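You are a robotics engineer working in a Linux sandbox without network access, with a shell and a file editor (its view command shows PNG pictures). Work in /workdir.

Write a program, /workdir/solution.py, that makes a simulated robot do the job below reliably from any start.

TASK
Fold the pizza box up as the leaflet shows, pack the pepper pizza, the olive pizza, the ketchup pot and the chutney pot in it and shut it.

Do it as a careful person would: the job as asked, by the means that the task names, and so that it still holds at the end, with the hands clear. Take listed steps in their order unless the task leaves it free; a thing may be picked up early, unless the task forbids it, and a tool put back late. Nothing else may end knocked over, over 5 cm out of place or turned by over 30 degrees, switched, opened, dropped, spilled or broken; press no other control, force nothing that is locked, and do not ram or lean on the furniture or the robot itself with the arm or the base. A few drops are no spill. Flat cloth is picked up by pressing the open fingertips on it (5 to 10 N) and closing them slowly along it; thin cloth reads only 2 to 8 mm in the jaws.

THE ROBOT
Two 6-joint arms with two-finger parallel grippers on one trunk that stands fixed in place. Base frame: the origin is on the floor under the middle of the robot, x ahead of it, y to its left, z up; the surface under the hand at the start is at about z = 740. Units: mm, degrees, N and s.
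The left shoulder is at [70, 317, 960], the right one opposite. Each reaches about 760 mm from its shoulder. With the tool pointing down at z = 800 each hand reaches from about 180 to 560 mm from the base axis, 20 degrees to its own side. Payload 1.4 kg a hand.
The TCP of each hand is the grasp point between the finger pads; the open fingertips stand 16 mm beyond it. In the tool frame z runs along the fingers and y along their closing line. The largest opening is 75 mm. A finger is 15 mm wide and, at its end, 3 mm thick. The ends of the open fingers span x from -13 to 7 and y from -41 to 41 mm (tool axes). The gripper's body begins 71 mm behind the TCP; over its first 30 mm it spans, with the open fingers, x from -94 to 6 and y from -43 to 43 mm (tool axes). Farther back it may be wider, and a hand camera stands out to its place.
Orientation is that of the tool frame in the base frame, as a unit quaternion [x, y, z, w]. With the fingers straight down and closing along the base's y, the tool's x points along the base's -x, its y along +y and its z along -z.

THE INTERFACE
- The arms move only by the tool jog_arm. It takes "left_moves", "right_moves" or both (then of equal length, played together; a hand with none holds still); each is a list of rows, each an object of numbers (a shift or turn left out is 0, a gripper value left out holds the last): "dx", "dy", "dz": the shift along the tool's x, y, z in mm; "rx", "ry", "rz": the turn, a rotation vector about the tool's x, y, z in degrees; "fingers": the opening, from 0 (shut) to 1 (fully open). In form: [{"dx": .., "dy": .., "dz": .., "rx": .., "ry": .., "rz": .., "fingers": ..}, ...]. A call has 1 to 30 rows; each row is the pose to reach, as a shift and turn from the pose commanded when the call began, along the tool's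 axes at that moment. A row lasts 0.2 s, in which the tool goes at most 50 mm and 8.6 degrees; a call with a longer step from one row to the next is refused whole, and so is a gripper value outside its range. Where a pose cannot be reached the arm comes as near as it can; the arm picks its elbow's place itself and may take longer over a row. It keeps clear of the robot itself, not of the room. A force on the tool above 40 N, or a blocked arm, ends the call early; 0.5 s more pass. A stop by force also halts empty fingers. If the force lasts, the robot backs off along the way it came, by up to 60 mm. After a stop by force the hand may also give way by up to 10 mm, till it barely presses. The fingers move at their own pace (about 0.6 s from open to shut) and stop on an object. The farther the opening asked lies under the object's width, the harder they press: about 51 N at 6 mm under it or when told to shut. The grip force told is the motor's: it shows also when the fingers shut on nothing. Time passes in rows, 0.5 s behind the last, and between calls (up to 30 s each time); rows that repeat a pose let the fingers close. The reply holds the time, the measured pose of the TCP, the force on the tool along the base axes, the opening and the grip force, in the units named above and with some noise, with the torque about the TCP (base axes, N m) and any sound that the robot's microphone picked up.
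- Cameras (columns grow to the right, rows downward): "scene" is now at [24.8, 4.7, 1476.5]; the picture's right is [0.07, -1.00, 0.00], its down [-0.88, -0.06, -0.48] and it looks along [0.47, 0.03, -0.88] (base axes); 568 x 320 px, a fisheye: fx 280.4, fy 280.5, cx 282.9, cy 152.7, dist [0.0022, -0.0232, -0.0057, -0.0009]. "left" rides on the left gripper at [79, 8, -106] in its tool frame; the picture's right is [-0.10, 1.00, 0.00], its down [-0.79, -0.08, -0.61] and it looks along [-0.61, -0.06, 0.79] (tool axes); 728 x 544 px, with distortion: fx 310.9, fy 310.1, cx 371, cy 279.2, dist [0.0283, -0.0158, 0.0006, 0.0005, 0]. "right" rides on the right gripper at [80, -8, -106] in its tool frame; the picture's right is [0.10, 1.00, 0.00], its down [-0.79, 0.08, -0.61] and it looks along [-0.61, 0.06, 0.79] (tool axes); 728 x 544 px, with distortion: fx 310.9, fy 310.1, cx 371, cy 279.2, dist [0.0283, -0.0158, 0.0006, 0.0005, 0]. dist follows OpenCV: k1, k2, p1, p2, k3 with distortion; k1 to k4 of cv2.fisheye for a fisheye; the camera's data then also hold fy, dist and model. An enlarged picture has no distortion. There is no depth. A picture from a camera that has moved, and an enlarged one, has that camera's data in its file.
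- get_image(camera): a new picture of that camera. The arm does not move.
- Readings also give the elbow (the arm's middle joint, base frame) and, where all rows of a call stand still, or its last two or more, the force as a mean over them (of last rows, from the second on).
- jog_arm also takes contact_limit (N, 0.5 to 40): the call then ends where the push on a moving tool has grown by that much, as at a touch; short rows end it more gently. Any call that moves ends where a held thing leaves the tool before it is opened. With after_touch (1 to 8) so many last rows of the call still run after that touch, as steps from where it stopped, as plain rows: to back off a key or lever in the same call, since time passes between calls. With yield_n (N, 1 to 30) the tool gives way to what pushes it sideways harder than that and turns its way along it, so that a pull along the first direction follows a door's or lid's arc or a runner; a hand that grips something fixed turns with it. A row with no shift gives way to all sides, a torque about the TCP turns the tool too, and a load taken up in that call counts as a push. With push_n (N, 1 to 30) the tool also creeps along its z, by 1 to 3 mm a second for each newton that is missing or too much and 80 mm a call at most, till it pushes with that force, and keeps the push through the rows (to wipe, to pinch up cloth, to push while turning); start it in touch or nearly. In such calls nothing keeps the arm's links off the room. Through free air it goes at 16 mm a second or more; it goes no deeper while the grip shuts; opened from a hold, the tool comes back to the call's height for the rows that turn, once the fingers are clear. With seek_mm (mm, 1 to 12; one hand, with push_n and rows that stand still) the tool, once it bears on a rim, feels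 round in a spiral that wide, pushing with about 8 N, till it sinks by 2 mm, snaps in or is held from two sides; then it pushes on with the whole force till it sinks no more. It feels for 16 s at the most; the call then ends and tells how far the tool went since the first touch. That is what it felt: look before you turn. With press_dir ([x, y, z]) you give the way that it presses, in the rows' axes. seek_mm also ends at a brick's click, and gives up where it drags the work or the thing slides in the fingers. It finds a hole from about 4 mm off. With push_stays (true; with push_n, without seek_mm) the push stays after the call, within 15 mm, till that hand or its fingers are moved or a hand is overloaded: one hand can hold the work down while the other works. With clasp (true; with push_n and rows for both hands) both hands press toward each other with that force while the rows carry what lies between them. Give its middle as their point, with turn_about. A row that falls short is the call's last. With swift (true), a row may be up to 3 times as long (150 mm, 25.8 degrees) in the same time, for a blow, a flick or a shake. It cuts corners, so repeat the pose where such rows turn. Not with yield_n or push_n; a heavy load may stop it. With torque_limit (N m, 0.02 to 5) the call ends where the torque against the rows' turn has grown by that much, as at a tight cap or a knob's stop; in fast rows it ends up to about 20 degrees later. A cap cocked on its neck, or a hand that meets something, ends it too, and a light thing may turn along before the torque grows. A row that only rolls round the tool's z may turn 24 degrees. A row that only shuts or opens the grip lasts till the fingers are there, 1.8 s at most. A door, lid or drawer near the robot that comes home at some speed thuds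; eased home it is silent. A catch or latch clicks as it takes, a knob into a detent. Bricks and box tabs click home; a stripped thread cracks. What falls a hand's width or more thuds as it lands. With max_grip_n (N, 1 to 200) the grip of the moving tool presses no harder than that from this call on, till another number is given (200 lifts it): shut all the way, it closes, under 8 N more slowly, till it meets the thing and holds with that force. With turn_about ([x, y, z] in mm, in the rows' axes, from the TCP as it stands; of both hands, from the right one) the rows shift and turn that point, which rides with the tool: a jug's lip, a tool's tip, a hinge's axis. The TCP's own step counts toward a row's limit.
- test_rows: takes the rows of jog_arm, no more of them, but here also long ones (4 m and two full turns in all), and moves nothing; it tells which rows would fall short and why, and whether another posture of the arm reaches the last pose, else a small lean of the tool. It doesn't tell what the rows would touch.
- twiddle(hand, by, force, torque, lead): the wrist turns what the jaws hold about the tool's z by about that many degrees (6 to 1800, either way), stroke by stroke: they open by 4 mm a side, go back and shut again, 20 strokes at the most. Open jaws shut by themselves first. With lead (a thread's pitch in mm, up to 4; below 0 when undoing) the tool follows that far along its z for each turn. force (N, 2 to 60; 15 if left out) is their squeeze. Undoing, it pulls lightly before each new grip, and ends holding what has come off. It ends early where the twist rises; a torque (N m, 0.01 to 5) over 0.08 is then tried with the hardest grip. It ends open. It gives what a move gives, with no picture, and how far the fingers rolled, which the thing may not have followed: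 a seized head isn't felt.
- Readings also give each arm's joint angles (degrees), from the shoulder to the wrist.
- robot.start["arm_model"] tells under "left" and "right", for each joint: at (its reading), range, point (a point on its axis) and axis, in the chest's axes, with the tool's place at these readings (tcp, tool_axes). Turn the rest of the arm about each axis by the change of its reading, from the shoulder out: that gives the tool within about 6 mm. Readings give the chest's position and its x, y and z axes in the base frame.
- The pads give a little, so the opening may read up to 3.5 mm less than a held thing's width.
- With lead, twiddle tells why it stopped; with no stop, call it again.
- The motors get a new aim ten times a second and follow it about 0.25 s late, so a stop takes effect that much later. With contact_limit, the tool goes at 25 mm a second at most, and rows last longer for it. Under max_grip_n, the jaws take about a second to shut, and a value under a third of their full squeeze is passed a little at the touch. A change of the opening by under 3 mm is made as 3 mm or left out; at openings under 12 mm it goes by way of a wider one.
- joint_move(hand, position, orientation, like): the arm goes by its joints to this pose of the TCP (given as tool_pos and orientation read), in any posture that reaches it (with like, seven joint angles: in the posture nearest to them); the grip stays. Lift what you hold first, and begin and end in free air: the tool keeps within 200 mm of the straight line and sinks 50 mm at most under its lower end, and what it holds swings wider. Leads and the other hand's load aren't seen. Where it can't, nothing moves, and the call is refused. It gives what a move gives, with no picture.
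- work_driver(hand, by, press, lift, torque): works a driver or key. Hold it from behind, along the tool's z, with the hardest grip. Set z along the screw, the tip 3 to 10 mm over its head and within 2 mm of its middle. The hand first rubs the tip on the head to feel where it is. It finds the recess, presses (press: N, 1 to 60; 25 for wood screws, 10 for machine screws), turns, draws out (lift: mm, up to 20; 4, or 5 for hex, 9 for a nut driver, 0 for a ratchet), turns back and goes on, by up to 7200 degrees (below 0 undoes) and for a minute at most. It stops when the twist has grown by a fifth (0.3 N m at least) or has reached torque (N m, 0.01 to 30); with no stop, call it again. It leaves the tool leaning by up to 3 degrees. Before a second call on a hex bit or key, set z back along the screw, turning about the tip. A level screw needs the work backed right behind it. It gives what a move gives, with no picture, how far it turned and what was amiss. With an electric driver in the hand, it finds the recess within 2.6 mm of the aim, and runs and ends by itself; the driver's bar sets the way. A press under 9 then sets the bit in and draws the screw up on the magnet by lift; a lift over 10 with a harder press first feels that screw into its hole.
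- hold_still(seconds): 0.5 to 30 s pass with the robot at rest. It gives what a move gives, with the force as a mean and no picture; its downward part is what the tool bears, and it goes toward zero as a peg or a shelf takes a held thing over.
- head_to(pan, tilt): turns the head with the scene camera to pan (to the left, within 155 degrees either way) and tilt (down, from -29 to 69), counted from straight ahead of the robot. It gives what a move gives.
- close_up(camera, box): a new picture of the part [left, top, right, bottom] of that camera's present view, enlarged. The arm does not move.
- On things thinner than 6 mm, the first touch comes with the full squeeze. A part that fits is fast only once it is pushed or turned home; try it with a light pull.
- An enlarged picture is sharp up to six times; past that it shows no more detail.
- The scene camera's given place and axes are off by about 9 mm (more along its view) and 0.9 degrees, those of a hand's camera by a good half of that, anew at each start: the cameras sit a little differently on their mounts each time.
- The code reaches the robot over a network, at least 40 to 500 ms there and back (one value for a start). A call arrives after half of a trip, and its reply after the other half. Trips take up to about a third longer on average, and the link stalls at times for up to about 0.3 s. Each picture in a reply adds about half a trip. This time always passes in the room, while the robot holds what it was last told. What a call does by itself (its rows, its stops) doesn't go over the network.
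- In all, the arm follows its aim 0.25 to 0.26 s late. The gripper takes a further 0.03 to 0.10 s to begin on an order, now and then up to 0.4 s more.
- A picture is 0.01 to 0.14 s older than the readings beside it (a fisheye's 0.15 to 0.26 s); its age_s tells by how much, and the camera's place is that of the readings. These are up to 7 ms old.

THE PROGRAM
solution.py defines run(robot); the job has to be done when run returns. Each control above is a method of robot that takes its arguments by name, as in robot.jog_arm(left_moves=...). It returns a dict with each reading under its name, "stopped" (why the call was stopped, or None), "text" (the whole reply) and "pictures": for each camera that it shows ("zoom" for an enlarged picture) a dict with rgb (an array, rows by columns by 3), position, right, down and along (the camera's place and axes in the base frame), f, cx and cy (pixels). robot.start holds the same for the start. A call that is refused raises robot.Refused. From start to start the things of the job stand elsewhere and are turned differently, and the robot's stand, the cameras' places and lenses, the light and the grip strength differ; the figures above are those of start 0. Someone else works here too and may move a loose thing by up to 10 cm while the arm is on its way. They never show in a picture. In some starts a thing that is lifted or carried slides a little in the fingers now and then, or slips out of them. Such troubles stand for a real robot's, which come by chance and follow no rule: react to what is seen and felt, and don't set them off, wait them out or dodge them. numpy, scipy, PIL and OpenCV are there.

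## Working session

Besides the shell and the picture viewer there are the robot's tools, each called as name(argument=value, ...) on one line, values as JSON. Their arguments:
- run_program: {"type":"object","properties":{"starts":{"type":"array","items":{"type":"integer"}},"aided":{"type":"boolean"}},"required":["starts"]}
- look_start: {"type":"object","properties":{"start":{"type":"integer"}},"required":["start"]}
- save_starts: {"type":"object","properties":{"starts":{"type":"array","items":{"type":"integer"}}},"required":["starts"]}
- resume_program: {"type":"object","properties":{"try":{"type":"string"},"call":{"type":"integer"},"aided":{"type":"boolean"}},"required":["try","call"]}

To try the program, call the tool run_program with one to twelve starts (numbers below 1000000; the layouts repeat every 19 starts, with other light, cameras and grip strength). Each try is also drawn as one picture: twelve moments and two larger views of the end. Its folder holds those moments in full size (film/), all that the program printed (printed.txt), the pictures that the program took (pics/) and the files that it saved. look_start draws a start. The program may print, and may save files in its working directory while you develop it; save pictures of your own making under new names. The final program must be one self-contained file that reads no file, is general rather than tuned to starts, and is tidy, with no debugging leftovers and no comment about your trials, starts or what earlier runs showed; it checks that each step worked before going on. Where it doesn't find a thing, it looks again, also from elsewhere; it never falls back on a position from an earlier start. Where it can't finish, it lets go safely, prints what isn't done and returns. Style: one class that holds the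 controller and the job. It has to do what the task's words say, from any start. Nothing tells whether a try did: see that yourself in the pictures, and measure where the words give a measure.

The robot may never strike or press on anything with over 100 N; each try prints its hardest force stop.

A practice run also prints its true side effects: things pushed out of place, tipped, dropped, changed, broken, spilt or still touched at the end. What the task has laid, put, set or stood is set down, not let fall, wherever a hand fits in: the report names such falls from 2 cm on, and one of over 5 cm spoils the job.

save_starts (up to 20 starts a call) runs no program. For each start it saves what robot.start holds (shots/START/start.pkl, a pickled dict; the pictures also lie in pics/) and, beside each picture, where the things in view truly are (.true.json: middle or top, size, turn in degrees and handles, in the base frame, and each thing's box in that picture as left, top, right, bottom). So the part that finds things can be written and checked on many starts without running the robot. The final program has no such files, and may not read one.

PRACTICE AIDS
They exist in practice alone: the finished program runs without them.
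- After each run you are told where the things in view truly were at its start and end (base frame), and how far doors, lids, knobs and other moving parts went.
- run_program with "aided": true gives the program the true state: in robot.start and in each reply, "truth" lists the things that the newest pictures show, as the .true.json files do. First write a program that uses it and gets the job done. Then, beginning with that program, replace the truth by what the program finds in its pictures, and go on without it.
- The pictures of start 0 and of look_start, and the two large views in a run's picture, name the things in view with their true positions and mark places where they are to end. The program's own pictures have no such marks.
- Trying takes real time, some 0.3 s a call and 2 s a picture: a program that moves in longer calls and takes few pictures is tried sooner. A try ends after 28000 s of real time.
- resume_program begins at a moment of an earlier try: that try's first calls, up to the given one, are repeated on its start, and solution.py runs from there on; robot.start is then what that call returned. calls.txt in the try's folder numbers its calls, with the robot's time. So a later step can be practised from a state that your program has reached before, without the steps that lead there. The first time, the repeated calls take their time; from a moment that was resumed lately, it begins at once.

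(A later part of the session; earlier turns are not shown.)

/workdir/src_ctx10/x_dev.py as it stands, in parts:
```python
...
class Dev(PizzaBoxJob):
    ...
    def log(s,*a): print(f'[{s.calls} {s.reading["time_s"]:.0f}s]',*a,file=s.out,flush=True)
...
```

run_program(starts=[8,12,14,15,17,0], aided=true)

```text
start 8: the program ran to its end; ended at 1912 s after 1058 calls; force stops 1, the hardest at 52 N; side effects: none; picture: runs/065_start8/film.png
truly, at the start (base frame, mm): pizza box middle [340.0, -9.0, 741.0], turned 137.0 degrees; pepper pizza middle [720.0, -13.0, 755.0], turned 178.0 degrees; pizza box inside top [338.0, -10.0, 743.0], turned 137.0 degrees; olive pizza middle [719.0, 73.0, 755.0], turned -178.0 degrees; ketchup pot middle [757.0, 181.0, 760.0], turned -180.0 degrees; chutney pot middle [681.0, 181.0, 760.0], turned -180.0 degrees; pizza box back wall middle [256.0, -98.0, 741.0], turned to -0.0 degrees (shut 90.0, open 0.0); pizza box left back ear middle [349.0, -184.0, 741.0], turned to 0.0 degrees (shut 90.0, open 0.0); pizza box left side middle [432.0, -96.0, 741.0], turned to 0.0 degrees (shut 90.0, open 0.0); pizza box lid middle [177.0, -183.0, 741.0], turned to 0.0 degrees (shut 90.0, open 0.0); pizza box left lid wing middle [259.0, -265.0, 741.0], turned to 0.0 degrees (shut 90.0, open 0.0); pizza box right front ear middle [331.0, 167.0, 741.0], turned to -0.0 degrees (shut 90.0, open 0.0); pizza box right back ear middle [164.0, -11.0, 741.0], turned to 0.0 degrees (shut 90.0, open 0.0); pizza box right side middle [247.0, 77.0, 741.0], turned to 0.0 degrees (shut 90.0, open 0.0); pizza box right lid wing middle [89.0, -106.0, 741.0], turned to 0.0 degrees (shut 90.0, open 0.0); box leaflet middle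 [530.0, -304.0, 873.0], turned -144.0 degrees
truly, at the end (base frame, mm): pizza box middle [449.0, 131.0, 741.0], turned 159.0 degrees
truly, parts that move: pizza box back wall turns from 90 (shut) to 0 (open) degrees: -0 at the start, -0.5 to 90.6 on the way, 87.5 at the end; pizza box left back ear turns from 90 (shut) to 0 (open) degrees: 0 at the start, -20.1 to 144.8 on the way, 89.5 at the end; pizza box left side turns from 90 (shut) to 0 (open) degrees: 0 at the start, 0 to 143.3 on the way, 90 at the end; pizza box lid turns from 90 (shut) to 0 (open) degrees: 0 at the start, -0.2 to 92.7 on the way, 92.7 at the end; pizza box left lid wing turns from 90 (shut) to 0 (open) degrees: 0 at the start, 0 to 158.7 on the way, 94.2 at the end; pizza box right front ear turns from 90 (shut) to 0 (open) degrees: -0 at the start, -45.4 to 143.1 on the way, 89.6 at the end; pizza box right back ear turns from 90 (shut) to 0 (open) degrees: 0 at the start, -45.3 to 143.6 on the way, 89.5 at the end; pizza box right side turns from 90 (shut) to 0 (open) degrees: 0 at the start, 0 to 150.8 on the way, 89.3 at the end
fold the right side: the arm was stopped: stopped in row 3 (left hand): the force on the tool passed its limit at 52 N (the readings are from after the stop); the commanded pose is now the measured one
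turn in the right back ear: the arm was stopped: left hand out of reach, approached as far as the arm can: row 1 (row 1: joint 6 at its end (1 is at the shoulder); short by 7.0 mm and 5.0 degrees)

start 12: the program ran to its end; ended at 1189 s after 700 calls; force stops 0; side effects: none; picture: runs/065_start12/film.png
truly, at the start (base frame, mm): pizza box middle [360.0, -79.0, 741.0], turned 134.0 degrees; pepper pizza middle [713.0, -39.0, 755.0], turned -149.0 degrees; pizza box inside top [359.0, -80.0, 743.0], turned 134.0 degrees; olive pizza middle [666.0, 33.0, 755.0], turned -145.0 degrees; ketchup pot middle [638.0, 144.0, 760.0], turned -147.0 degrees; chutney pot middle [575.0, 102.0, 760.0], turned -147.0 degrees; pizza box back wall middle [273.0, -164.0, 741.0], turned to -0.0 degrees (shut 90.0, open 0.0); pizza box right back ear middle [185.0, -73.0, 741.0], turned to 0.0 degrees (shut 90.0, open 0.0); pizza box right front ear middle [359.0, 97.0, 741.0], turned to -0.0 degrees (shut 90.0, open 0.0); pizza box right side middle [272.0, 12.0, 741.0], turned to 0.0 degrees (shut 90.0, open 0.0); pizza box lid middle [190.0, -246.0, 741.0], turned to 0.0 degrees (shut 90.0, open 0.0); pizza box right lid wing middle [106.0, -165.0, 741.0], turned to 0.0 degrees (shut 90.0, open 0.0); pizza box left back ear middle [362.0, -254.0, 741.0], turned to 0.0 degrees (shut 90.0, open 0.0); pizza box left side middle [449.0, -169.0, 741.0], turned to 0.0 degrees (shut 90.0, open 0.0); pizza box front wall middle [447.0, 6.0, 741.0], turned to -0.0 degrees (shut 90.0, open 0.0); pizza box wall top middle [467.0, 26.0, 741.0], turned to -0.0 degrees (shut 90.0, open 0.0)
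truly, at the end (base frame, mm): pizza box middle [349.0, -12.0, 742.0], turned 146.0 degrees; pepper pizza middle [713.0, -39.0, 755.0], turned -149.0 degrees; pizza box inside top [348.0, -14.0, 743.0], turned 146.0 degrees; olive pizza middle [666.0, 33.0, 755.0], turned -145.0 degrees; ketchup pot middle [638.0, 144.0, 760.0], turned -147.0 degrees; chutney pot middle [575.0, 102.0, 760.0], turned -147.0 degrees; pizza box lid flap middle [155.0, -304.0, 742.0], turned to 0.0 degrees (shut 90.0, open 0.0); pizza box left lid wing middle [312.0, -278.0, 742.0], turned to 0.0 degrees (shut 90.0, open 0.0); pizza box lid middle [217.0, -210.0, 741.0], turned to 0.0 degrees (shut 90.0, open 0.0); box leaflet middle [497.0, -402.0, 873.0], turned -141.0 degrees
truly, parts that move: pizza box back wall turns from 90 (shut) to 0 (open) degrees: -0 at the start, -0.2 to 0.3 on the way, -0 at the end; pizza box right back ear turns from 90 (shut) to 0 (open) degrees: 0 at the start, -53 to 0.1 on the way, -28.1 at the end; pizza box right front ear turns from 90 (shut) to 0 (open) degrees: -0 at the start, -53.1 to 143.3 on the way, 84.3 at the end; pizza box right side turns from 90 (shut) to 0 (open) degrees: 0 at the start, 0 to 153 on the way, 91.2 at the end; pizza box lid turns from 90 (shut) to 0 (open) degrees: 0 at the start, -0.2 to 0 on the way, 0 at the end; pizza box right lid wing turns from 90 (shut) to 0 (open) degrees: 0 at the start, 0 to 0.1 on the way, 0.1 at the end; pizza box left back ear turns from 90 (shut) to 0 (open) degrees: 0 at the start, -28.1 to 0 on the way, -12.9 at the end; pizza box left side turns from 90 (shut) to 0 (open) degrees: 0 at the start, 0 to 146.8 on the way, 86.9 at the end
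NOT DONE fold the inner wall it does not work out

start 14: the program ran to its end; ended at 390 s after 223 calls; force stops 0; side effects: none; picture: runs/065_start14/film.png
truly, at the start (base frame, mm): pizza box middle [387.0, -235.0, 741.0], turned 176.0 degrees; pepper pizza middle [515.0, 113.0, 755.0], turned -111.0 degrees; pizza box inside top [387.0, -237.0, 743.0], turned 176.0 degrees; olive pizza middle [434.0, 141.0, 755.0], turned -107.0 degrees; ketchup pot middle [344.0, 212.0, 760.0], turned -109.0 degrees; chutney pot middle [320.0, 140.0, 760.0], turned -109.0 degrees; blue t-shirt middle [513.0, 549.0, 772.0], its own corners (two of the hem, then the upper outer ends) [[434.0, 545.0, 741.0], [506.0, 553.0, 741.0], [562.0, 451.0, 741.0], [458.0, 626.0, 741.0]], the middle of its top edge [597.0, 527.0, 745.0], 20% lying open; pizza box right front ear middle [269.0, -104.0, 741.0], turned to -0.0 degrees (shut 90.0, open 0.0); pizza box right side middle [260.0, -226.0, 741.0], turned to -0.0 degrees (shut 90.0, open 0.0); pizza box front wall middle [395.0, -113.0, 741.0], turned to -0.0 degrees (shut 90.0, open 0.0); pizza box wall top middle [397.0, -85.0, 741.0], turned to -0.0 degrees (shut 90.0, open 0.0); pizza box inner wall middle [399.0, -57.0, 741.0], turned to 0.0 degrees (shut 90.0, open 0.0); pizza box right back ear middle [252.0, -347.0, 741.0], turned to 0.0 degrees (shut 90.0, open 0.0); pizza box left front ear middle [521.0, -121.0, 741.0], turned to -0.0 degrees (shut 90.0, open 0.0); pizza box back wall middle [378.0, -356.0, 741.0], turned to -0.0 degrees (shut 90.0, open 0.0); pizza box left side middle [513.0, -244.0, 741.0], turned to 0.0 degrees (shut 90.0, open 0.0)
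truly, at the end (base frame, mm): pizza box middle [311.0, -512.0, 742.0], turned -171.0 degrees; pepper pizza middle [515.0, 113.0, 755.0], turned -111.0 degrees; pizza box inside top [311.0, -514.0, 743.0], turned -171.0 degrees; olive pizza middle [434.0, 141.0, 755.0], turned -107.0 degrees; ketchup pot middle [344.0, 212.0, 760.0], turned -109.0 degrees; chutney pot middle [320.0, 140.0, 760.0], turned -109.0 degrees; pizza box right side middle [206.0, -529.0, 766.0], turned to 79.6 degrees (shut 90.0, open 0.0); pizza box right front ear middle [186.0, -408.0, 766.0], turned to -0.9 degrees (shut 90.0, open 0.0); pizza box right back ear middle [224.0, -649.0, 766.0], turned to -1.0 degrees (shut 90.0, open 0.0); pizza box front wall middle [292.0, -392.0, 742.0], turned to 0.1 degrees (shut 90.0, open 0.0); pizza box wall top middle [287.0, -364.0, 742.0], turned to -0.0 degrees (shut 90.0, open 0.0); pizza box back wall middle [329.0, -633.0, 741.0], turned to -0.0 degrees (shut 90.0, open 0.0); pizza box inner wall middle [283.0, -336.0, 742.0], turned to -0.0 degrees (shut 90.0, open 0.0); pizza box left side middle [411.0, -497.0, 767.0], turned to 89.3 degrees (shut 90.0, open 0.0); pizza box right lid wing middle [233.0, -769.0, 742.0], turned to 0.0 degrees (shut 90.0, open 0.0); pizza box left front ear middle [403.0, -376.0, 766.0], turned to -20.5 degrees (shut 90.0, open 0.0)
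truly, parts that move: pizza box right front ear turns from 90 (shut) to 0 (open) degrees: -0 at the start, -4.9 to -0 on the way, -0.9 at the end; pizza box right side turns from 90 (shut) to 0 (open) degrees: -0 at the start, -0 to 137.6 on the way, 79.6 at the end; pizza box front wall turns from 90 (shut) to 0 (open) degrees: -0 at the start, -0 to 0.3 on the way, 0.1 at the end; pizza box wall top turns from 90 (shut) to 0 (open) degrees: -0 at the start, -0 to -0 on the way, -0 at the end; pizza box inner wall turns from 90 (shut) to 0 (open) degrees: 0 at the start, 0 to 0 on the way, -0 at the end; pizza box right back ear turns from 90 (shut) to 0 (open) degrees: 0 at the start, -4.9 to 0 on the way, -1 at the end; pizza box left front ear turns from 90 (shut) to 0 (open) degrees: -0 at the start, -41.9 to 0.5 on the way, -20.5 at the end; pizza box back wall turns from 90 (shut) to 0 (open) degrees: -0 at the start, -0.4 to 0.1 on the way, -0 at the end
fold the right side: the arm was stopped: right hand out of reach, approached as far as the arm can: row 1 (row 1: joint 4 at its end (1 is at the shoulder); short by 11.0 mm and 1.0 degrees)
turn in the left front ear: no hand can get at it
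turn in the left front ear: no hand can get at it
turn in the left front ear: no hand can get at it
turn in the left front ear: no hand can get at it
NOT DONE turn in the left front ear it does not work out

start 15: the program ran to its end; ended at 2186 s after 1096 calls; force stops 1, the hardest at 40 N; side effects: none; picture: runs/065_start15/film.png
truly, at the start (base frame, mm): pizza box middle [307.0, -143.0, 741.0], turned 116.0 degrees; pepper pizza middle [650.0, 54.0, 755.0], turned -169.0 degrees; pizza box inside top [306.0, -144.0, 743.0], turned 116.0 degrees; olive pizza middle [630.0, 137.0, 755.0], turned -165.0 degrees; ketchup pot middle [642.0, 251.0, 760.0], turned -167.0 degrees; chutney pot middle [568.0, 234.0, 760.0], turned -167.0 degrees; pizza box right side middle [252.0, -30.0, 741.0], turned to 0.0 degrees (shut 90.0, open 0.0); pizza box front wall middle [417.0, -90.0, 741.0], turned to -0.0 degrees (shut 90.0, open 0.0); pizza box back wall middle [198.0, -197.0, 741.0], turned to -0.0 degrees (shut 90.0, open 0.0); pizza box left side middle [363.0, -257.0, 741.0], turned to 0.0 degrees (shut 90.0, open 0.0); pizza box wall top middle [442.0, -78.0, 741.0], turned to -0.0 degrees (shut 90.0, open 0.0); pizza box right front ear middle [362.0, 24.0, 741.0], turned to -0.0 degrees (shut 90.0, open 0.0); pizza box inner wall middle [467.0, -65.0, 741.0], turned to 0.0 degrees (shut 90.0, open 0.0); pizza box left front ear middle [473.0, -204.0, 741.0], turned to -0.0 degrees (shut 90.0, open 0.0); pizza box left back ear middle [254.0, -310.0, 741.0], turned to 0.0 degrees (shut 90.0, open 0.0); pizza box lid middle [93.0, -248.0, 741.0], turned to 0.0 degrees (shut 90.0, open 0.0)
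truly, at the end (base frame, mm): pizza box middle [501.0, -83.0, 742.0], turned 110.0 degrees; pepper pizza middle [653.0, 56.0, 755.0], turned -168.0 degrees; pizza box inside top [500.0, -83.0, 743.0], turned 110.0 degrees; olive pizza middle [632.0, 139.0, 755.0], turned -164.0 degrees; ketchup pot middle [643.0, 253.0, 760.0], turned -166.0 degrees; chutney pot middle [569.0, 235.0, 760.0], turned -166.0 degrees; box leaflet middle [461.0, -410.0, 873.0], turned -137.0 degrees; pizza box lid flap middle [182.0, -201.0, 759.0], turned to 57.7 degrees (shut 90.0, open 0.0); pizza box left lid wing middle [307.0, -253.0, 761.0], turned to 102.9 degrees (shut 90.0, open 0.0)
truly, parts that move: pizza box right side turns from 90 (shut) to 0 (open) degrees: 0 at the start, 0 to 145.7 on the way, 89.3 at the end; pizza box front wall turns from 90 (shut) to 0 (open) degrees: -0 at the start, -2 to 90.5 on the way, 89.5 at the end; pizza box back wall turns from 90 (shut) to 0 (open) degrees: -0 at the start, -0.6 to 5.1 on the way, 0 at the end; pizza box left side turns from 90 (shut) to 0 (open) degrees: 0 at the start, 0 to 146.7 on the way, 90.3 at the end; pizza box wall top turns from 90 (shut) to 0 (open) degrees: -0 at the start, -0 to 141.1 on the way, 81.5 at the end; pizza box right front ear turns from 90 (shut) to 0 (open) degrees: -0 at the start, -26.8 to 142.8 on the way, 89.6 at the end; pizza box inner wall turns from 90 (shut) to 0 (open) degrees: 0 at the start, -0.8 to 106 on the way, 97.6 at the end; pizza box left front ear turns from 90 (shut) to 0 (open) degrees: -0 at the start, -27.9 to 143.8 on the way, 89.6 at the end
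fold the inner wall: the arm was stopped: stopped in row 4 (right hand): the force on the tool passed its limit at 40 N (the readings are from after the stop); the commanded pose is now the measured one
fold the inner wall: the arm was stopped: right hand out of reach, approached as far as the arm can: row 1 (row 1: the arm would meet the robot's body; short by 27.0 mm and 3.0 degrees)
fold the inner wall: the arm was stopped: right hand out of reach, approached as far as the arm can: row 1 (row 1: the arm would meet the robot's body; short by 25.0 mm and 5.0 degrees)
fold the right wing: the arm was stopped: stopped in row 3 (right hand): the arm was blocked (hand on something outside); the commanded pose is now the measured one
fold the right wing: the arm was stopped: stopped in row 1 (right hand): the arm was blocked (hand on something outside); the commanded pose is now the measured one
fold the right wing: the arm was stopped: stopped in row 1 (right hand): the arm was blocked (hand on something outside); the commanded pose is now the measured one
fold the right wing: the arm was stopped: stopped in row 1 (right hand): the arm was blocked (hand on something outside); the commanded pose is now the measured one
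NOT DONE fold the right wing it does not work out

start 17: the program ran to its end; ended at 1501 s after 776 calls; force stops 0; side effects: none; picture: runs/065_start17/film.png
truly, at the start (base frame, mm): pizza box middle [436.0, -300.0, 741.0], turned 150.0 degrees; pepper pizza middle [511.0, 205.0, 755.0], turned 0.0 degrees; pizza box inside top [435.0, -301.0, 743.0], turned 150.0 degrees; olive pizza middle [514.0, 119.0, 755.0], turned 4.0 degrees; ketchup pot middle [479.0, 10.0, 760.0], turned 2.0 degrees; chutney pot middle [555.0, 13.0, 760.0], turned 2.0 degrees; pizza box right side middle [326.0, -236.0, 741.0], turned to 0.0 degrees (shut 90.0, open 0.0); pizza box right front ear middle [388.0, -130.0, 741.0], turned to -0.0 degrees (shut 90.0, open 0.0); pizza box front wall middle [497.0, -194.0, 741.0], turned to -0.0 degrees (shut 90.0, open 0.0); pizza box wall top middle [511.0, -170.0, 741.0], turned to -0.0 degrees (shut 90.0, open 0.0); pizza box right back ear middle [266.0, -341.0, 741.0], turned to 0.0 degrees (shut 90.0, open 0.0); pizza box inner wall middle [525.0, -146.0, 741.0], turned to 0.0 degrees (shut 90.0, open 0.0); pizza box back wall middle [375.0, -405.0, 741.0], turned to -0.0 degrees (shut 90.0, open 0.0); blue t-shirt middle [513.0, 449.0, 772.0], its own corners (two of the hem, then the upper outer ends) [[434.0, 445.0, 741.0], [506.0, 453.0, 741.0], [562.0, 351.0, 741.0], [458.0, 526.0, 741.0]], the middle of its top edge [597.0, 427.0, 745.0], 20% lying open; pizza box left side middle [546.0, -363.0, 741.0], turned to 0.0 degrees (shut 90.0, open 0.0); pizza box left front ear middle [607.0, -257.0, 741.0], turned to -0.0 degrees (shut 90.0, open 0.0)
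truly, at the end (base frame, mm): pizza box middle [399.0, -297.0, 742.0], turned 162.0 degrees; pepper pizza middle [512.0, 205.0, 755.0], turned 0.0 degrees; pizza box inside top [399.0, -298.0, 743.0], turned 162.0 degrees; olive pizza middle [514.0, 119.0, 755.0], turned 4.0 degrees; ketchup pot middle [480.0, 10.0, 760.0], turned 2.0 degrees; chutney pot middle [556.0, 13.0, 760.0], turned 2.0 degrees; pizza box right lid wing middle [214.0, -491.0, 741.0], turned to -0.0 degrees (shut 90.0, open 0.0); pizza box right back ear middle [261.0, -379.0, 766.0], turned to -1.1 degrees (shut 90.0, open 0.0); pizza box lid flap middle [291.0, -630.0, 742.0], turned to 0.0 degrees (shut 90.0, open 0.0); pizza box lid middle [326.0, -523.0, 741.0], turned to 0.0 degrees (shut 90.0, open 0.0); pizza box back wall middle [362.0, -413.0, 742.0], turned to -0.0 degrees (shut 90.0, open 0.0); pizza box right side middle [299.0, -264.0, 766.0], turned to 79.9 degrees (shut 90.0, open 0.0); pizza box left lid wing middle [436.0, -563.0, 742.0], turned to 0.0 degrees (shut 90.0, open 0.0); pizza box left back ear middle [464.0, -445.0, 766.0], turned to -4.1 degrees (shut 90.0, open 0.0)
truly, parts that move: pizza box right side turns from 90 (shut) to 0 (open) degrees: 0 at the start, 0 to 134.3 on the way, 79.9 at the end; pizza box right front ear turns from 90 (shut) to 0 (open) degrees: -0 at the start, -1.3 to 144.2 on the way, 85.5 at the end; pizza box front wall turns from 90 (shut) to 0 (open) degrees: -0 at the start, -0.1 to 0.1 on the way, 0 at the end; pizza box wall top turns from 90 (shut) to 0 (open) degrees: -0 at the start, -0 to 92.2 on the way, 53.9 at the end; pizza box right back ear turns from 90 (shut) to 0 (open) degrees: 0 at the start, -1.3 to 0 on the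 way, -1.1 at the end; pizza box inner wall turns from 90 (shut) to 0 (open) degrees: 0 at the start, 0 to 87.9 on the way, 51.1 at the end; pizza box back wall turns from 90 (shut) to 0 (open) degrees: -0 at the start, -0.1 to 0.5 on the way, -0 at the end; pizza box left side turns from 90 (shut) to 0 (open) degrees: 0 at the start, 0 to 137.8 on the way, 82.4 at the end
NOT DONE fold the inner wall it does not work out

start 0: the program ran to its end; ended at 2068 s after 1156 calls; force stops 1, the hardest at 40 N; side effects: none; picture: runs/065_start0/film.png
truly, at the start (base frame, mm): pizza box middle [340.0, 123.0, 741.0], turned -179.0 degrees; pepper pizza middle [505.0, 614.0, 755.0], turned -40.0 degrees; pizza box inside top [340.0, 122.0, 743.0], turned -179.0 degrees; olive pizza middle [452.0, 547.0, 755.0], turned -36.0 degrees; ketchup pot middle [355.0, 486.0, 760.0], turned -38.0 degrees; chutney pot middle [415.0, 439.0, 760.0], turned -38.0 degrees; pizza box right back ear middle [215.0, 0.0, 741.0], turned to 0.0 degrees (shut 90.0, open 0.0); pizza box back wall middle [342.0, 1.0, 741.0], turned to -0.0 degrees (shut 90.0, open 0.0); pizza box right side middle [213.0, 121.0, 741.0], turned to 0.0 degrees (shut 90.0, open 0.0); pizza box right lid wing middle [227.0, -121.0, 741.0], turned to 0.0 degrees (shut 90.0, open 0.0); pizza box lid middle [344.0, -115.0, 741.0], turned to 0.0 degrees (shut 90.0, open 0.0); pizza box left back ear middle [468.0, 4.0, 741.0], turned to 0.0 degrees (shut 90.0, open 0.0); pizza box left side middle [466.0, 126.0, 741.0], turned to 0.0 degrees (shut 90.0, open 0.0); pizza box left lid wing middle [461.0, -116.0, 741.0], turned to 0.0 degrees (shut 90.0, open 0.0); pizza box right front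 ear middle [211.0, 243.0, 741.0], turned to -0.0 degrees (shut 90.0, open 0.0); pizza box front wall middle [337.0, 245.0, 741.0], turned to -0.0 degrees (shut 90.0, open 0.0)
truly, at the end (base frame, mm): pizza box middle [355.0, -52.0, 741.0], turned -149.0 degrees; pepper pizza middle [402.0, -72.0, 754.0], turned -150.0 degrees; pizza box inside top [356.0, -53.0, 743.0], turned -149.0 degrees; olive pizza middle [364.0, -14.0, 754.0], turned -150.0 degrees; ketchup pot middle [323.0, -118.0, 759.0], turned -130.0 degrees; chutney pot middle [295.0, -52.0, 759.0], turned -130.0 degrees; serving tray middle [429.0, 524.0, 747.0], turned -41.0 degrees; pizza box right lid wing middle [398.0, -307.0, 761.0], turned to 102.3 degrees (shut 90.0, open 0.0)
truly, parts that move: pizza box right back ear turns from 90 (shut) to 0 (open) degrees: 0 at the start, -9.3 to 142.9 on the way, 84.7 at the end; pizza box back wall turns from 90 (shut) to 0 (open) degrees: -0 at the start, -4.1 to 3 on the way, -0 at the end; pizza box right side turns from 90 (shut) to 0 (open) degrees: 0 at the start, 0 to 139.2 on the way, 89.1 at the end; pizza box right lid wing turns from 90 (shut) to 0 (open) degrees: 0 at the start, 0 to 170.6 on the way, 102.3 at the end; pizza box lid turns from 90 (shut) to 0 (open) degrees: 0 at the start, -1.2 to 2.9 on the way, 0 at the end; pizza box left back ear turns from 90 (shut) to 0 (open) degrees: 0 at the start, -31.6 to 144.8 on the way, 85.3 at the end; pizza box left side turns from 90 (shut) to 0 (open) degrees: 0 at the start, 0 to 148.9 on the way, 90.3 at the end; pizza box left lid wing turns from 90 (shut) to 0 (open) degrees: 0 at the start, 0 to 172 on the way, 103 at the end
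fold the left side: the arm was stopped: stopped in row 4 (left hand): the force on the tool passed its limit at 40 N (the readings are from after the stop); the commanded pose is now the measured one
fold the right wing: the arm was stopped: right hand out of reach, approached as far as the arm can: row 1 (row 1: joint 4 at its end (1 is at the shoulder); short by 6.0 mm and 0.0 degrees)
```

```bash
cd /workdir; cat tmp/l; for s in 8 12 14 15 17 0; do grep -h calibrated runs/065_start$s/log.txt | cut -c1-150; done; sed -n 1,75p runs/065_start14/log.txt | grep -v '   B' | cut -c1-190
```

```text
#!/bin/bash
python /workdir/tmp/lg.py "$@" | sed -E 's/^\[([0-9]+) [0-9]+s\]/\1/; s/ tip / /; s/np.float64//g; s/array//g; s/; the commanded pose is now the measured one//' | cut -c1-200
[35 72s] calibrated [-0.7  8.1  1.5] {'scene': (1, False, np.float64(0.8)), 'right': (6, True, np.float64(2.9)), 'left': (6, True, np.float64(2.7))}
[35 79s] calibrated [-1.6 -0.4  0. ] {'scene': (1, False, np.float64(0.3)), 'right': (6, True, np.float64(2.0)), 'left': (6, True, np.float64(1.4))}
[35 73s] calibrated [0.7 1.5 0. ] {'scene': (1, False, np.float64(0.4)), 'right': (6, True, np.float64(2.5)), 'left': (6, True, np.float64(2.2))}
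[34 84s] calibrated [11.5 -1.5  0.1] {'scene': (1, False, np.float64(0.7)), 'right': (6, True, np.float64(1.7)), 'left': (6, True, np.float64(1.7))}
[35 78s] calibrated [ 0.9  0.1 -0. ] {'scene': (1, False, np.float64(0.5)), 'right': (6, True, np.float64(2.7)), 'left': (6, True, np.float64(1.8))}
[35 75s] calibrated [ -6.5   4.2 360.5] {'scene': (1, False, np.float64(0.5)), 'right': (6, True, np.float64(2.1)), 'left': (6, True, np.float64(2.8))
[35 73s] calibrated [0.7 1.5 0. ] {'scene': (1, False, np.float64(0.4)), 'right': (6, True, np.float64(2.5)), 'left': (6, True, np.float64(2.2))}
[37 73s] things pepp[ 2.1 -2.3 -0.3] oliv[ 0.5 -2.3 -1. ] ketc[  0.9  -2.6 -71. ] chut[  0.4  -2.7 -71. ]
[37 73s] SAVED ready call 37
[37 73s] place fold the right side 1.79 1.79 [ 387.7 -233.5  176. ] box [ 387.7 -233.5  176. ] cpu 11
[37 73s] plan fold the right side 1.79 r{'lean': 0, 'flip': 1}  box [ 387.7 -233.5  176. ] cpu 11
[47 90s] squeeze d19 h0 t-2 w69 r tip [94.5  4.2 -2.1] F [-3.4 -1.1 18.9] lag [ 5.6  4.  -0.7] w 66.2 g 15.3  box[ 386. -235.  176.]
[48 94s] to 31 t20 w64 r tip [87.9  4.  -0.2] F [ 1.5 -0.6 29. ] lag [-6.6  4.5  2. ] w 63.7 g 15.2 RS=31 box[ 386. -235.  176.]
[49 96s] to 47 t32 w61 r tip [86.8  3.5  1.3] F [-0.3 -1.2 28.3] lag [-9.9  4.4  3.2] w 60.8 g 9.1 RS=46 box[ 386. -235.  176.]
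[50 97s] to 58 t38 w59 r tip [91.6  5.   2.3] F [-4.4 -1.1 19.8] lag [-10.1   4.    3.2] w 52.5 g 3.4  box[ 391. -237.  176.]
[52 101s] rest r tip [86.9  2.1 23.9] F [-0.2  0.1 -4.1] lag [ 0.  -0.4 -0.4] w 74.9 g 0.1 RS=23 box[ 395. -238.  175.]
[63 112s] squeeze d23 h19 t-2 w69 r tip [93.6  4.3 -2.5] F [-4.4 -1.4 19.4] lag [ 5.4  3.3 -0.5] w 63.7 g 11.1  box[ 394. -238.  175.]
[64 114s] to 38 t7 w62 r tip [92.7  5.4 -2.5] F [ 0.6 -0.4 24.7] lag [0.5 3.9 0.3] w 61.4 g 8.5 RS=37 box[ 394. -238.  175.]
[65 117s] to 54 t18 w60 r tip [89.1  5.2 -0.3] F [-2.5 -0.7 28.8] lag [-6.5  4.4  1.6] w 57.3 g 11.5 RS=53 box[ 394. -238.  175.]
[66 119s] to 72 t30 w56 r tip [86.7  4.8  1.2] F [-1.4 -0.5 27.6] lag [-9.7  4.6  2.8] w 52.5 g 0.2 RS=70 box[ 394. -238.  175.]
[67 120s] to 92 t38 w48 r tip [89.4  5.2  2.2] F [-2.3 -2.1 25.8] lag [-10.7   4.6   3.2] w 47.0 g 5.6 RS=79 box[ 395. -238.  175.]
[68 121s] to 114 t38 w31 r tip [96.1  7.7  3.2] F [ 2.2 -4.1 23.3] lag [-13.1   4.4   3.2] w 40.6 g 13.9 RS=71 box[ 401. -240.  176.]
[70 125s] rest r tip [84.6  2.  24.8] F [-1.8  0.5 -3.2] lag [ 0.2 -0.4  0.2] w 74.9 g 0.2 RS=38 box[ 405. -240.  175.]
[78 134s] squeeze d30 h31 t-2 w69 r tip [82.6  4.2 -2.1] F [-2.  -0.4 18.7] lag [ 5.8  3.4 -1. ] w 61.8 g 5.4 RS=46 box[ 403. -241.  175.]
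[79 136s] to 55 t7 w64 r tip [81.6  5.4 -2.5] F [ 1.3 -2.  24.6] lag [1.  4.1 0.4] w 60.8 g 0.0 RS=57 box[ 403. -241.  175.]
[80 138s] to 73 t16 w57 r tip [76.5  4.4 -0.6] F [ 2.7 -1.2 28.2] lag [-4.9  4.5  1.7] w 55.0 g 0.0 RS=73 box[ 403. -241.  175.]
[81 140s] to 93 t26 w47 r tip [74.7  4.2  0.3] F [ 0.2 -0.5 31.3] lag [-9.6  4.5  2.5] w 47.4 g 0.0 RS=90 box[ 403. -241.  176.]
[82 141s] to 115 t34 w34 r tip [74.9  4.1  1.1] F [-1.9 -1.5 27.7] lag [-9.6  4.6  3.3] w 33.0 g 0.0 RS=113 box[ 403. -241.  176.]
[83 143s] to 139 t44 w20 r tip [77.6  4.3  2.5] F [-7.6 -3.2 21.3] lag [-10.6   4.    3.3] w 17.6 g 2.1 RFE=-2 RS=136 RBE=-2 box[ 403. -241.  176.]
[84 144s] STOPPED stopped in row 3 (right hand): the held thing left the tool; the commanded pose is now the measured one
[84 144s] KEY jog_arm stopped in row 3 (right hand) the held thing left the tool; the commanded pose is now the measured one
[84 144s] to 148 t46 w17 r tip [83.8  4.1  8. ] F [ 1.  -0.8  3.3] lag [-0.2 -1.2 -0.2] w 14.7 g 0.9 RS=134 box[ 403. -241.  175.]
[85 155s] dwell r tip [85.4  3.8  9.7] F [1.1 0.5 2.8] lag [-0.7 -1.1 -0.1] w 14.7 g 1.3 RS=131 box[ 404. -241.  175.]
[87 160s] rest r tip [64.1  1.3 18.2] F [-5.2 -0.3 -3.8] lag [ 2.9 -0.8 -0.1] w 74.9 g 0.0 RS=75 box[ 412. -242.  175.]
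[98 172s] squeeze d42 h24 t20 w69 r tip [62.4  3.6  0.6] F [ 2.1 -0.4 25.7] lag [-4.6  4.3  1.3] w 60.2 g 0.1 RS=83 box[ 411. -242.  175.]
[99 173s] to 96 t28 w57 r tip [61.5  4.2  0.7] F [ 0.9 -1.4 27. ] lag [-8.3  4.7  2.2] w 54.4 g 0.2 RS=96 box[ 411. -242.  175.]
[100 175s] to 118 t35 w41 r tip [61.8  3.9  1.2] F [-1.1 -2.2 25.1] lag [-8.8  4.6  2.6] w 38.4 g 0.1 RS=118 box[ 411. -242.  175.]
[101 176s] to 142 t43 w26 r tip [64.8  3.9  2.4] F [-2.  -2.2 22.6] lag [-9.9  4.4  2.9] w 24.6 g 3.1 RFE=-5 RS=137 RBE=-5 box[ 411. -242.  175.]
[102 178s] STOPPED stopped in row 3 (right hand): the held thing left the tool; the commanded pose is now the measured one
[102 178s] KEY jog_arm stopped in row 3 (right hand) the held thing left the tool; the commanded pose is now the measured one
[102 178s] to 156 t46 w18 r tip [79.1  3.5 10.5] F [-4.  -0.3  0.2] lag [ 0.  -0.7 -0.6] w 15.4 g 1.0 RFE=-3 RS=135 RBE=-3 box[ 411. -242.  175.]
[103 188s] dwell r tip [79.5  3.4 10.9] F [-1.7 -0.9  1.8] lag [ 0.  -0.6 -0.5] w 15.4 g 1.5  box[ 411. -242.  175.]
[105 194s] rest r tip [57.7  3.1 21.4] F [ 1.2 -0.2 -2. ] lag [ 2.1 -0.7 -0.4] w 74.6 g 0.1 RFE=-1 RS=79 RBE=-1 box[ 420. -244.  174.]
[115 204s] squeeze d44 h23 t22 w69 r tip [61.1  3.1  1.1] F [ 3.1 -0.1 18.8] lag [-5.2  4.4  1.8] w 59.5 g 0.0 RS=87 box[ 419. -244.  174.]
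[116 206s] to 100 t30 w56 r tip [60.3  4.3  0.8] F [ 1.3 -1.7 25.3] lag [-8.6  4.6  2.6] w 53.4 g 0.2 RS=100 box[ 419. -244.  174.]
[117 208s] to 123 t36 w39 r tip [60.9  3.9  1.5] F [-1.  -1.6 24.2] lag [-9.3  4.3  2.7] w 37.1 g 0.0 RS=121 box[ 419. -245.  174.]
[118 209s] to 148 t43 w25 r tip [65.7  3.8  3. ] F [-0.8 -0.6 19.3] lag [-10.    4.3   2.8] w 23.7 g 4.6 RFE=-5 RS=138 RBE=-5 box[ 419. -245.  174.]
[119 210s] STOPPED stopped in row 3 (right hand): the held thing left the tool; the commanded pose is now the measured one
[119 210s] KEY jog_arm stopped in row 3 (right hand) the held thing left the tool; the commanded pose is now the measured one
[119 210s] to 156 t46 w19 r tip [80.6  4.3 10.7] F [-6.9 -2.4 -1.6] lag [-0.6 -0.3 -0.1] w 16.3 g 0.7 RFE=-1 RS=132 RBE=-1 box[ 419. -245.  174.]
[120 221s] dwell r tip [80.7  4.3 11.2] F [-3.  -1.4 -0.4] lag [-0.7 -0.3 -0.1] w 16.3 g 1.4  box[ 419. -245.  174.]
[121 222s] KEY jog_arm right hand out of reach, approached as far as the arm can row 1 (row 1: joint 4 at its end (1 is at the shoulder); short by 8.0 mm and 2.0 degrees)
[123 227s] KEY jog_arm right hand out of reach, approached as far as the arm can row 6 (row 6: joint 4 at its end (1 is at the shoulder); short by 10.0 mm and 0.0 degrees)
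[124 228s] KEY jog_arm right hand out of reach, approached as far as the arm can row 1 (row 1: joint 4 at its end (1 is at the shoulder); short by 13.0 mm and 1.0 degrees)
```

```bash
cd /workdir; cat > tmp/g <<'E'
#!/bin/bash
# g RUN_startN from to [egrep pattern] : compact log between call numbers
awk -v a=$2 -v b=$3 '{n=substr($1,2)+0; if(n>=a&&n<=b) print}' /workdir/runs/$1/log.txt | grep -v -e '   B' -e '^\[[0-9 s]*\] KEY jog_arm stopped' -e '] snap' -e '] SAVED' -e '   outer' | grep -E "${4:-.}" | sed -E 's/^\[([0-9]+) [0-9]+s\]/\1/; s/ tip / /; s/np.float64//g; s/array//g; s/; the commanded pose is now the measured one//; s/, approached as far as the arm can//; s/ lag \[[^]]*\]//; s/\[ +/[/g; s/ +/ /g; s/\. / /g; s/\.\]/]/g; s/ cpu [0-9]+//; s/stopped in row//; s/ \(1 is at the shoulder\)//' | cut -c1-${5:-170}
E
chmod +x tmp/g; for s in 8 12 15 0 17; do echo == $s; tmp/g 065_start$s 0 260 ' to 1[3-9]| dwell| rest .*[RL]S=|STOPPED|plan fold the [a-z]+ side' | sed -E 's/ F \[[^]]*\]//' | awk '/front ear/{exit} {print}' | head -24; done
```

```text
== 8
37 plan fold the left side 0.0 r{'lean': 0, 'flip': 1} box [339.3 -0.9 138.5]
50 rest r [-83.2 56.9 22 ] w 74.8 g 0.1 LS=21 box[336 -6 137]
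65 rest r [-79 67.3 25.1] w 75.1 g 0.1 LS=37 box[323 5 137]
79 to 137 t44 w20 r [-73.1 63.1 0.3] w 18.4 g 1.6 LBE=-3 LS=136 LFE=-3 box[325 3 137]
80 to 145 t46 w17 r [-75.3 62.7 0.5] w 15.4 g 0.9 LBE=-7 LS=138 LFE=-7 box[325 3 137]
81 dwell r [-75.4 62.7 0.7] w 15.4 g 0.8 box[325 4 137]
83 rest r [-73.9 64.5 25.1] w 75.1 g 0.0 LBE=-0 LS=82 LFE=-0 box[324 4 137]
97 to 151 t44 w23 r [-60.5 58.3 1.7] w 21.6 g 4.6 LBE=-12 LS=141 LFE=-12 box[325 4 137]
98 to 156 t45 w20 r [-61.9 58.1 1.2] w 19.2 g 5.4 LBE=-18 LS=143 LFE=-18 box[325 4 137]
99 dwell r [-61.6 58 1.1] w 19.2 g 3.8 LBE=-20 LFE=-20 box[325 4 137]
101 rest r [-58 57.8 27.9] w 75.1 g 0.0 LBE=-8 LS=85 LFE=-8 box[324 6 137]
106 plan fold the right side 1.02 l{'lean': 30, 'flip': -1} box [322.9 13.7 138.5]
135 rest l [82 2.4 31.6] w 75.1 g 0.0 RS=30 box[324 2 137]
153 STOPPED  3 (left hand): the force on the tool passed its limit at 52 N (the readings are from after the stop)
160 plan fold the right side 0.07 r{'lean': 0, 'flip': -1} box [343.2 2.2 139.5]
175 STOPPED  4 (right hand): the held thing left the tool
175 to 143 t46 w16 r [82 -31.8 6.4] w 14.3 g 1.4 RFE=-3 RBE=-2 RS=135 box[343 -6 138]
176 dwell r [82.4 -31.5 6.7] w 14.3 g 1.5 box[343 -6 138]
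178 rest r [77.2 -31.4 22.8] w 75.1 g 0.1 RS=79 box[344 -6 138]
188 to 147 t43 w25 r [58.5 -33.2 0.7] w 24.3 g 4.9 RFE=-15 RBE=-14 RS=142 box[344 -6 138]
189 STOPPED  3 (right hand): the held thing left the tool
189 to 156 t45 w19 r [68.2 -33.2 9.3] w 17.0 g 1.6 RS=140 box[344 -6 138]
190 dwell r [69 -33 10.3] w 17.0 g 1.2 RFE=-11 RBE=-12 box[344 -6 138]
192 rest r [50.6 -34.3 21.1] w 75.1 g 0.2 RFE=-8 RBE=-8 RS=83 box[350 -11 137]
== 12
37 plan fold the left side 0.0 r{'lean': 0, 'flip': 1} box [358.4 -79.4 134 ]
48 STOPPED  3 (right hand): the held thing left the tool
67 rest r [-79.3 63.6 26.1] w 75.0 g 0.0 LS=38 box[342 -61 135]
82 to 139 t44 w20 r [-73.4 58.9 1 ] w 18.9 g 2.6 LBE=-3 LS=136 LFE=-3 box[344 -63 135]
83 STOPPED  3 (right hand): the held thing left the tool
83 to 147 t46 w17 r [-80 57.8 6 ] w 14.1 g 1.3 LS=135 box[344 -63 135]
84 dwell r [-80.8 58.1 6.8] w 14.1 g 1.1 LBE=-2 LFE=-2 box[344 -63 135]
86 rest r [-72.2 61 23.1] w 74.6 g 0.0 LS=78 box[342 -62 135]
100 to 147 t43 w25 r [-59.6 61.7 1.9] w 23.5 g 5.0 LBE=-10 LS=140 LFE=-10 box[342 -62 135]
101 STOPPED  3 (right hand): the held thing left the tool
101 to 156 t45 w20 r [-67.8 60.9 7.9] w 17.2 g 1.8 LS=138 box[342 -62 135]
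102 dwell r [-68.5 61.1 8.9] w 17.2 g 1.8 LBE=-7 LFE=-7 box[342 -62 135]
104 rest r [-56.8 62.2 23.6] w 75.0 g 0.1 LBE=-4 LS=82 LFE=-4 box[339 -58 135]
118 to 151 t44 w23 r [-59.7 58.4 2 ] w 22.0 g 6.1 LBE=-20 LS=144 LFE=-20 box[340 -59 135]
119 to 156 t45 w20 r [-61.2 57.3 2.1] w 18.7 g 6.7 LBE=-27 LS=146 LFE=-27 box[340 -59 135]
120 dwell r [-61.1 57.2 1.8] w 18.5 g 6.1 LFE=-28 box[340 -59 135]
122 rest r [-57.3 58.6 28.4] w 75.0 g 0.1 LBE=-13 LS=88 LFE=-13 box[338 -57 135]
127 plan fold the right side 0.0 r{'lean': 0, 'flip': -1} box [336.4 -57.5 135 ]
140 rest r [82.8 -61.9 20.9] w 75.0 g 0.1 RS=24 box[339 -57 135]
156 to 140 t46 w15 r [82.2 -60.7 -0.4] w 13.9 g 0.1 RS=132 box[339 -57 135]
157 dwell r [82.2 -60.9 -0.4] w 13.9 g 0.0 box[339 -57 135]
159 rest r [82 -61.7 26.8] w 74.8 g 0.1 RS=78 box[339 -57 135]
170 to 147 t43 w25 r [59.4 -62.1 -1.4] w 24.6 g 5.6 RBE=-14 RFE=-14 RS=142 box[339 -57 135]
171 STOPPED  3 (right hand): the held thing left the tool
== 15
36 plan fold the left side 0.0 r{'lean': 0, 'flip': 1} box [318.5 -144.5 116.1]
67 rest r [-81.5 1.4 22.3] w 75.1 g 0.1 LS=29 box[303 -136 117]
83 STOPPED  4 (right hand): the held thing left the tool
83 to 139 t45 w17 r [-80.5 0 4.8] w 15.2 g 1.3 LS=132 box[305 -137 117]
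84 dwell r [-81 0.4 5.3] w 15.2 g 1.4 box[305 -137 117]
86 rest r [-75.8 0.2 23.4] w 74.7 g 0.0 LS=77 box[304 -137 117]
96 to 145 t43 w26 r [-57.4 -1.8 0.6] w 24.1 g 5.5 LS=140 LFE=-8 LBE=-8 box[305 -137 117]
97 to 156 t46 w19 r [-60.4 -2.3 1.8] w 18.1 g 8.5 LS=145 LFE=-18 LBE=-18 box[305 -137 117]
98 dwell r [-60.2 -2.3 1.4] w 17.8 g 6.1 LS=147 LFE=-28 LBE=-28 box[305 -137 117]
100 rest r [-56.7 -3.6 26.1] w 74.4 g 0.0 LS=87 LFE=-13 LBE=-13 box[304 -135 117]
105 plan fold the right side 0.0 r{'lean': 0, 'flip': -1} box [315.5 -136.5 117.1]
135 rest r [84.5 -63.9 29 ] w 75.1 g 0.0 RS=23 box[307 -145 115]
151 to 137 t45 w16 r [85.6 -64 1.3] w 14.1 g 0.1 RS=130 box[307 -145 115]
152 dwell r [85.4 -64.1 1.3] w 14.1 g 0.1 box[307 -145 115]
154 rest r [79.8 -61 27.6] w 74.7 g 0.0 RS=76 box[308 -148 115]
167 to 143 t43 w26 r [60.9 -61 1.2] w 24.4 g 4.9 RS=139 RFE=-7 RBE=-7 box[308 -148 115]
168 STOPPED  3 (right hand): the held thing left the tool
168 to 156 t46 w19 r [69.7 -61.5 6.9] w 16.3 g 1.7 RFE=-11 RBE=-11 box[308 -148 115]
169 dwell r [71.3 -61.3 8.9] w 16.3 g 1.3 RS=137 RFE=-6 RBE=-6 box[308 -148 115]
171 rest r [55.7 -58.2 22.7] w 75.1 g 0.0 RS=81 RFE=-3 RBE=-4 box[310 -153 114]
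185 STOPPED  4 (right hand): the held thing left the tool
185 to 150 t44 w24 r [65.2 -61.5 6.8] w 21.5 g 1.4 RS=138 RFE=-9 RBE=-9 box[310 -152 114]
186 dwell r [66 -61.2 7.2] w 21.5 g 1.3 RFE=-7 RBE=-7 box[310 -152 114]
188 rest r [54 -62.3 23 ] w 75.1 g 0.1 RS=82 RFE=-5 RBE=-5 box[311 -157 113]
== 0
37 plan fold the left side 0.83 l{'lean': 0, 'flip': 1} box [333.5 127.2 181.5]
99 STOPPED  4 (left hand): the force on the tool passed its limit at 40 N (the readings are from after the stop)
105 plan fold the left side 0.0 l{'lean': 0, 'flip': -1} box [311.5 127 185.5]
118 rest l [-83.8 0.9 24.3] w 74.8 g 0.1 LS=34 box[316 122 -175]
136 to 132 t43 w21 l [-69.6 -2.2 -1.6] w 17.8 g 0.0 LS=132 box[316 122 -175]
137 to 149 t47 w15 l [-71.8 -1.9 -1.1] w 13.5 g 4.4 LBE=-7 LS=138 LFE=-7 box[316 122 -175]
138 dwell l [-71.6 -2 -1.1] w 13.2 g 3.3 LBE=-9 LFE=-9 box[315 122 -175]
140 rest l [-74.7 -0.9 29.4] w 75.1 g 0.1 LBE=-1 LS=82 LFE=-1 box[313 122 -175]
154 to 152 t44 w23 l [-53.3 -1.3 -0.4] w 23.5 g 7.1 LBE=-12 LS=142 LFE=-12 box[313 122 -175]
155 to 156 t45 w20 l [-54.9 -1.1 0 ] w 20.5 g 7.3 LBE=-19 LS=145 LFE=-19 box[313 122 -175]
156 dwell l [-54.5 -1.2 -0.2] w 18.9 g 7.3 LBE=-32 LS=149 LFE=-31 box[313 122 -175]
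158 rest l [-57.9 1.4 27.6] w 75.1 g 0.0 LBE=-14 LS=89 LFE=-14 box[311 122 -175]
176 plan fold the right side 0.59 l{'lean': 30, 'flip': -1} box [365.4 146.5 170.5]
222 rest l [85.9 -58.7 30.3] w 74.8 g 0.0 RS=23 box[373 143 170]
239 rest l [81.9 -57.6 29.3] w 74.8 g 0.0 RS=36 LFE=-12 box[376 143 169]
256 to 135 t44 w21 l [83.2 -63.8 4.9] w 16.7 g 0.1 RS=129 box[374 143 169]
257 to 144 t45 w17 l [85.3 -64.6 4.4] w 15.7 g 0.1 box[374 143 169]
258 dwell l [85.4 -64.8 4.4] w 15.7 g 0.1 box[374 143 169]
260 rest l [77.3 -58.8 28.3] w 75.1 g 0.1 RS=76 box[375 143 169]
== 17
37 plan fold the left side 0.0 r{'lean': 0, 'flip': 1} box [436.9 -299.9 150 ]
64 rest r [-85.9 58 26.1] w 74.9 g 0.0 LS=25 box[423 -294 150]
80 rest r [-76.7 58.4 25.5] w 74.9 g 0.1 LS=33 box[402 -287 151]
95 to 130 t43 w21 r [-75 54.7 -2.3] w 39.2 g 11.9 LS=78 box[387 -280 151]
96 dwell r [-74.7 55.1 -2.9] w 39.5 g 12.2 box[387 -279 151]
98 rest r [-77.2 57.9 27.2] w 74.9 g 0.1 LS=45 box[382 -279 151]
113 to 150 t46 w17 r [-67.3 58 -1.1] w 14.7 g 3.7 LS=137 LFE=-4 LBE=-4 box[380 -277 150]
114 dwell r [-67.9 58.1 -0.6] w 14.3 g 1.6 LFE=-6 LBE=-6 box[380 -277 150]
116 rest r [-73.7 56.4 29.6] w 74.9 g 0.1 LS=81 LFE=-0 LBE=-0 box[378 -277 150]
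130 STOPPED  3 (right hand): the held thing left the tool
130 to 151 t44 w24 r [-63.2 57.9 7.9] w 20.6 g 1.7 LS=138 LFE=-9 LBE=-9 box[379 -276 150]
131 dwell r [-63.9 58.1 8.5] w 20.6 g 1.5 LFE=-6 LBE=-7 box[378 -276 150]
133 rest r [-52.2 64.4 23.1] w 74.9 g 0.1 LS=83 LFE=-4 LBE=-4 box[373 -275 150]
138 plan fold the right side 0.0 r{'lean': 0, 'flip': -1} box [373.9 -274.9 150 ]
169 rest r [79.6 -60.6 28.1] w 74.9 g 0.0 RS=31 box[382 -282 148]
185 STOPPED  4 (right hand): the held thing left the tool
185 to 143 t46 w16 r [84.8 -54.9 8.5] w 14.3 g 1.3 RS=133 box[381 -281 148]
186 dwell r [85.9 -55 8.9] w 14.3 g 1.0 box[381 -281 148]
188 rest r [74.9 -59 20.1] w 74.9 g 0.0 RS=77 box[382 -282 148]
202 STOPPED  4 (right hand): the held thing left the tool
202 to 145 t43 w25 r [69.7 -54.6 8.7] w 22.8 g 1.6 RS=134 box[382 -282 148]
203 dwell r [70.6 -54.5 9.5] w 22.8 g 1.7 box[382 -282 148]
205 rest r [59.3 -56.2 23.5] w 74.5 g 0.1 RS=79 box[384 -284 147]
219 STOPPED  4 (right hand): the held thing left the tool
```

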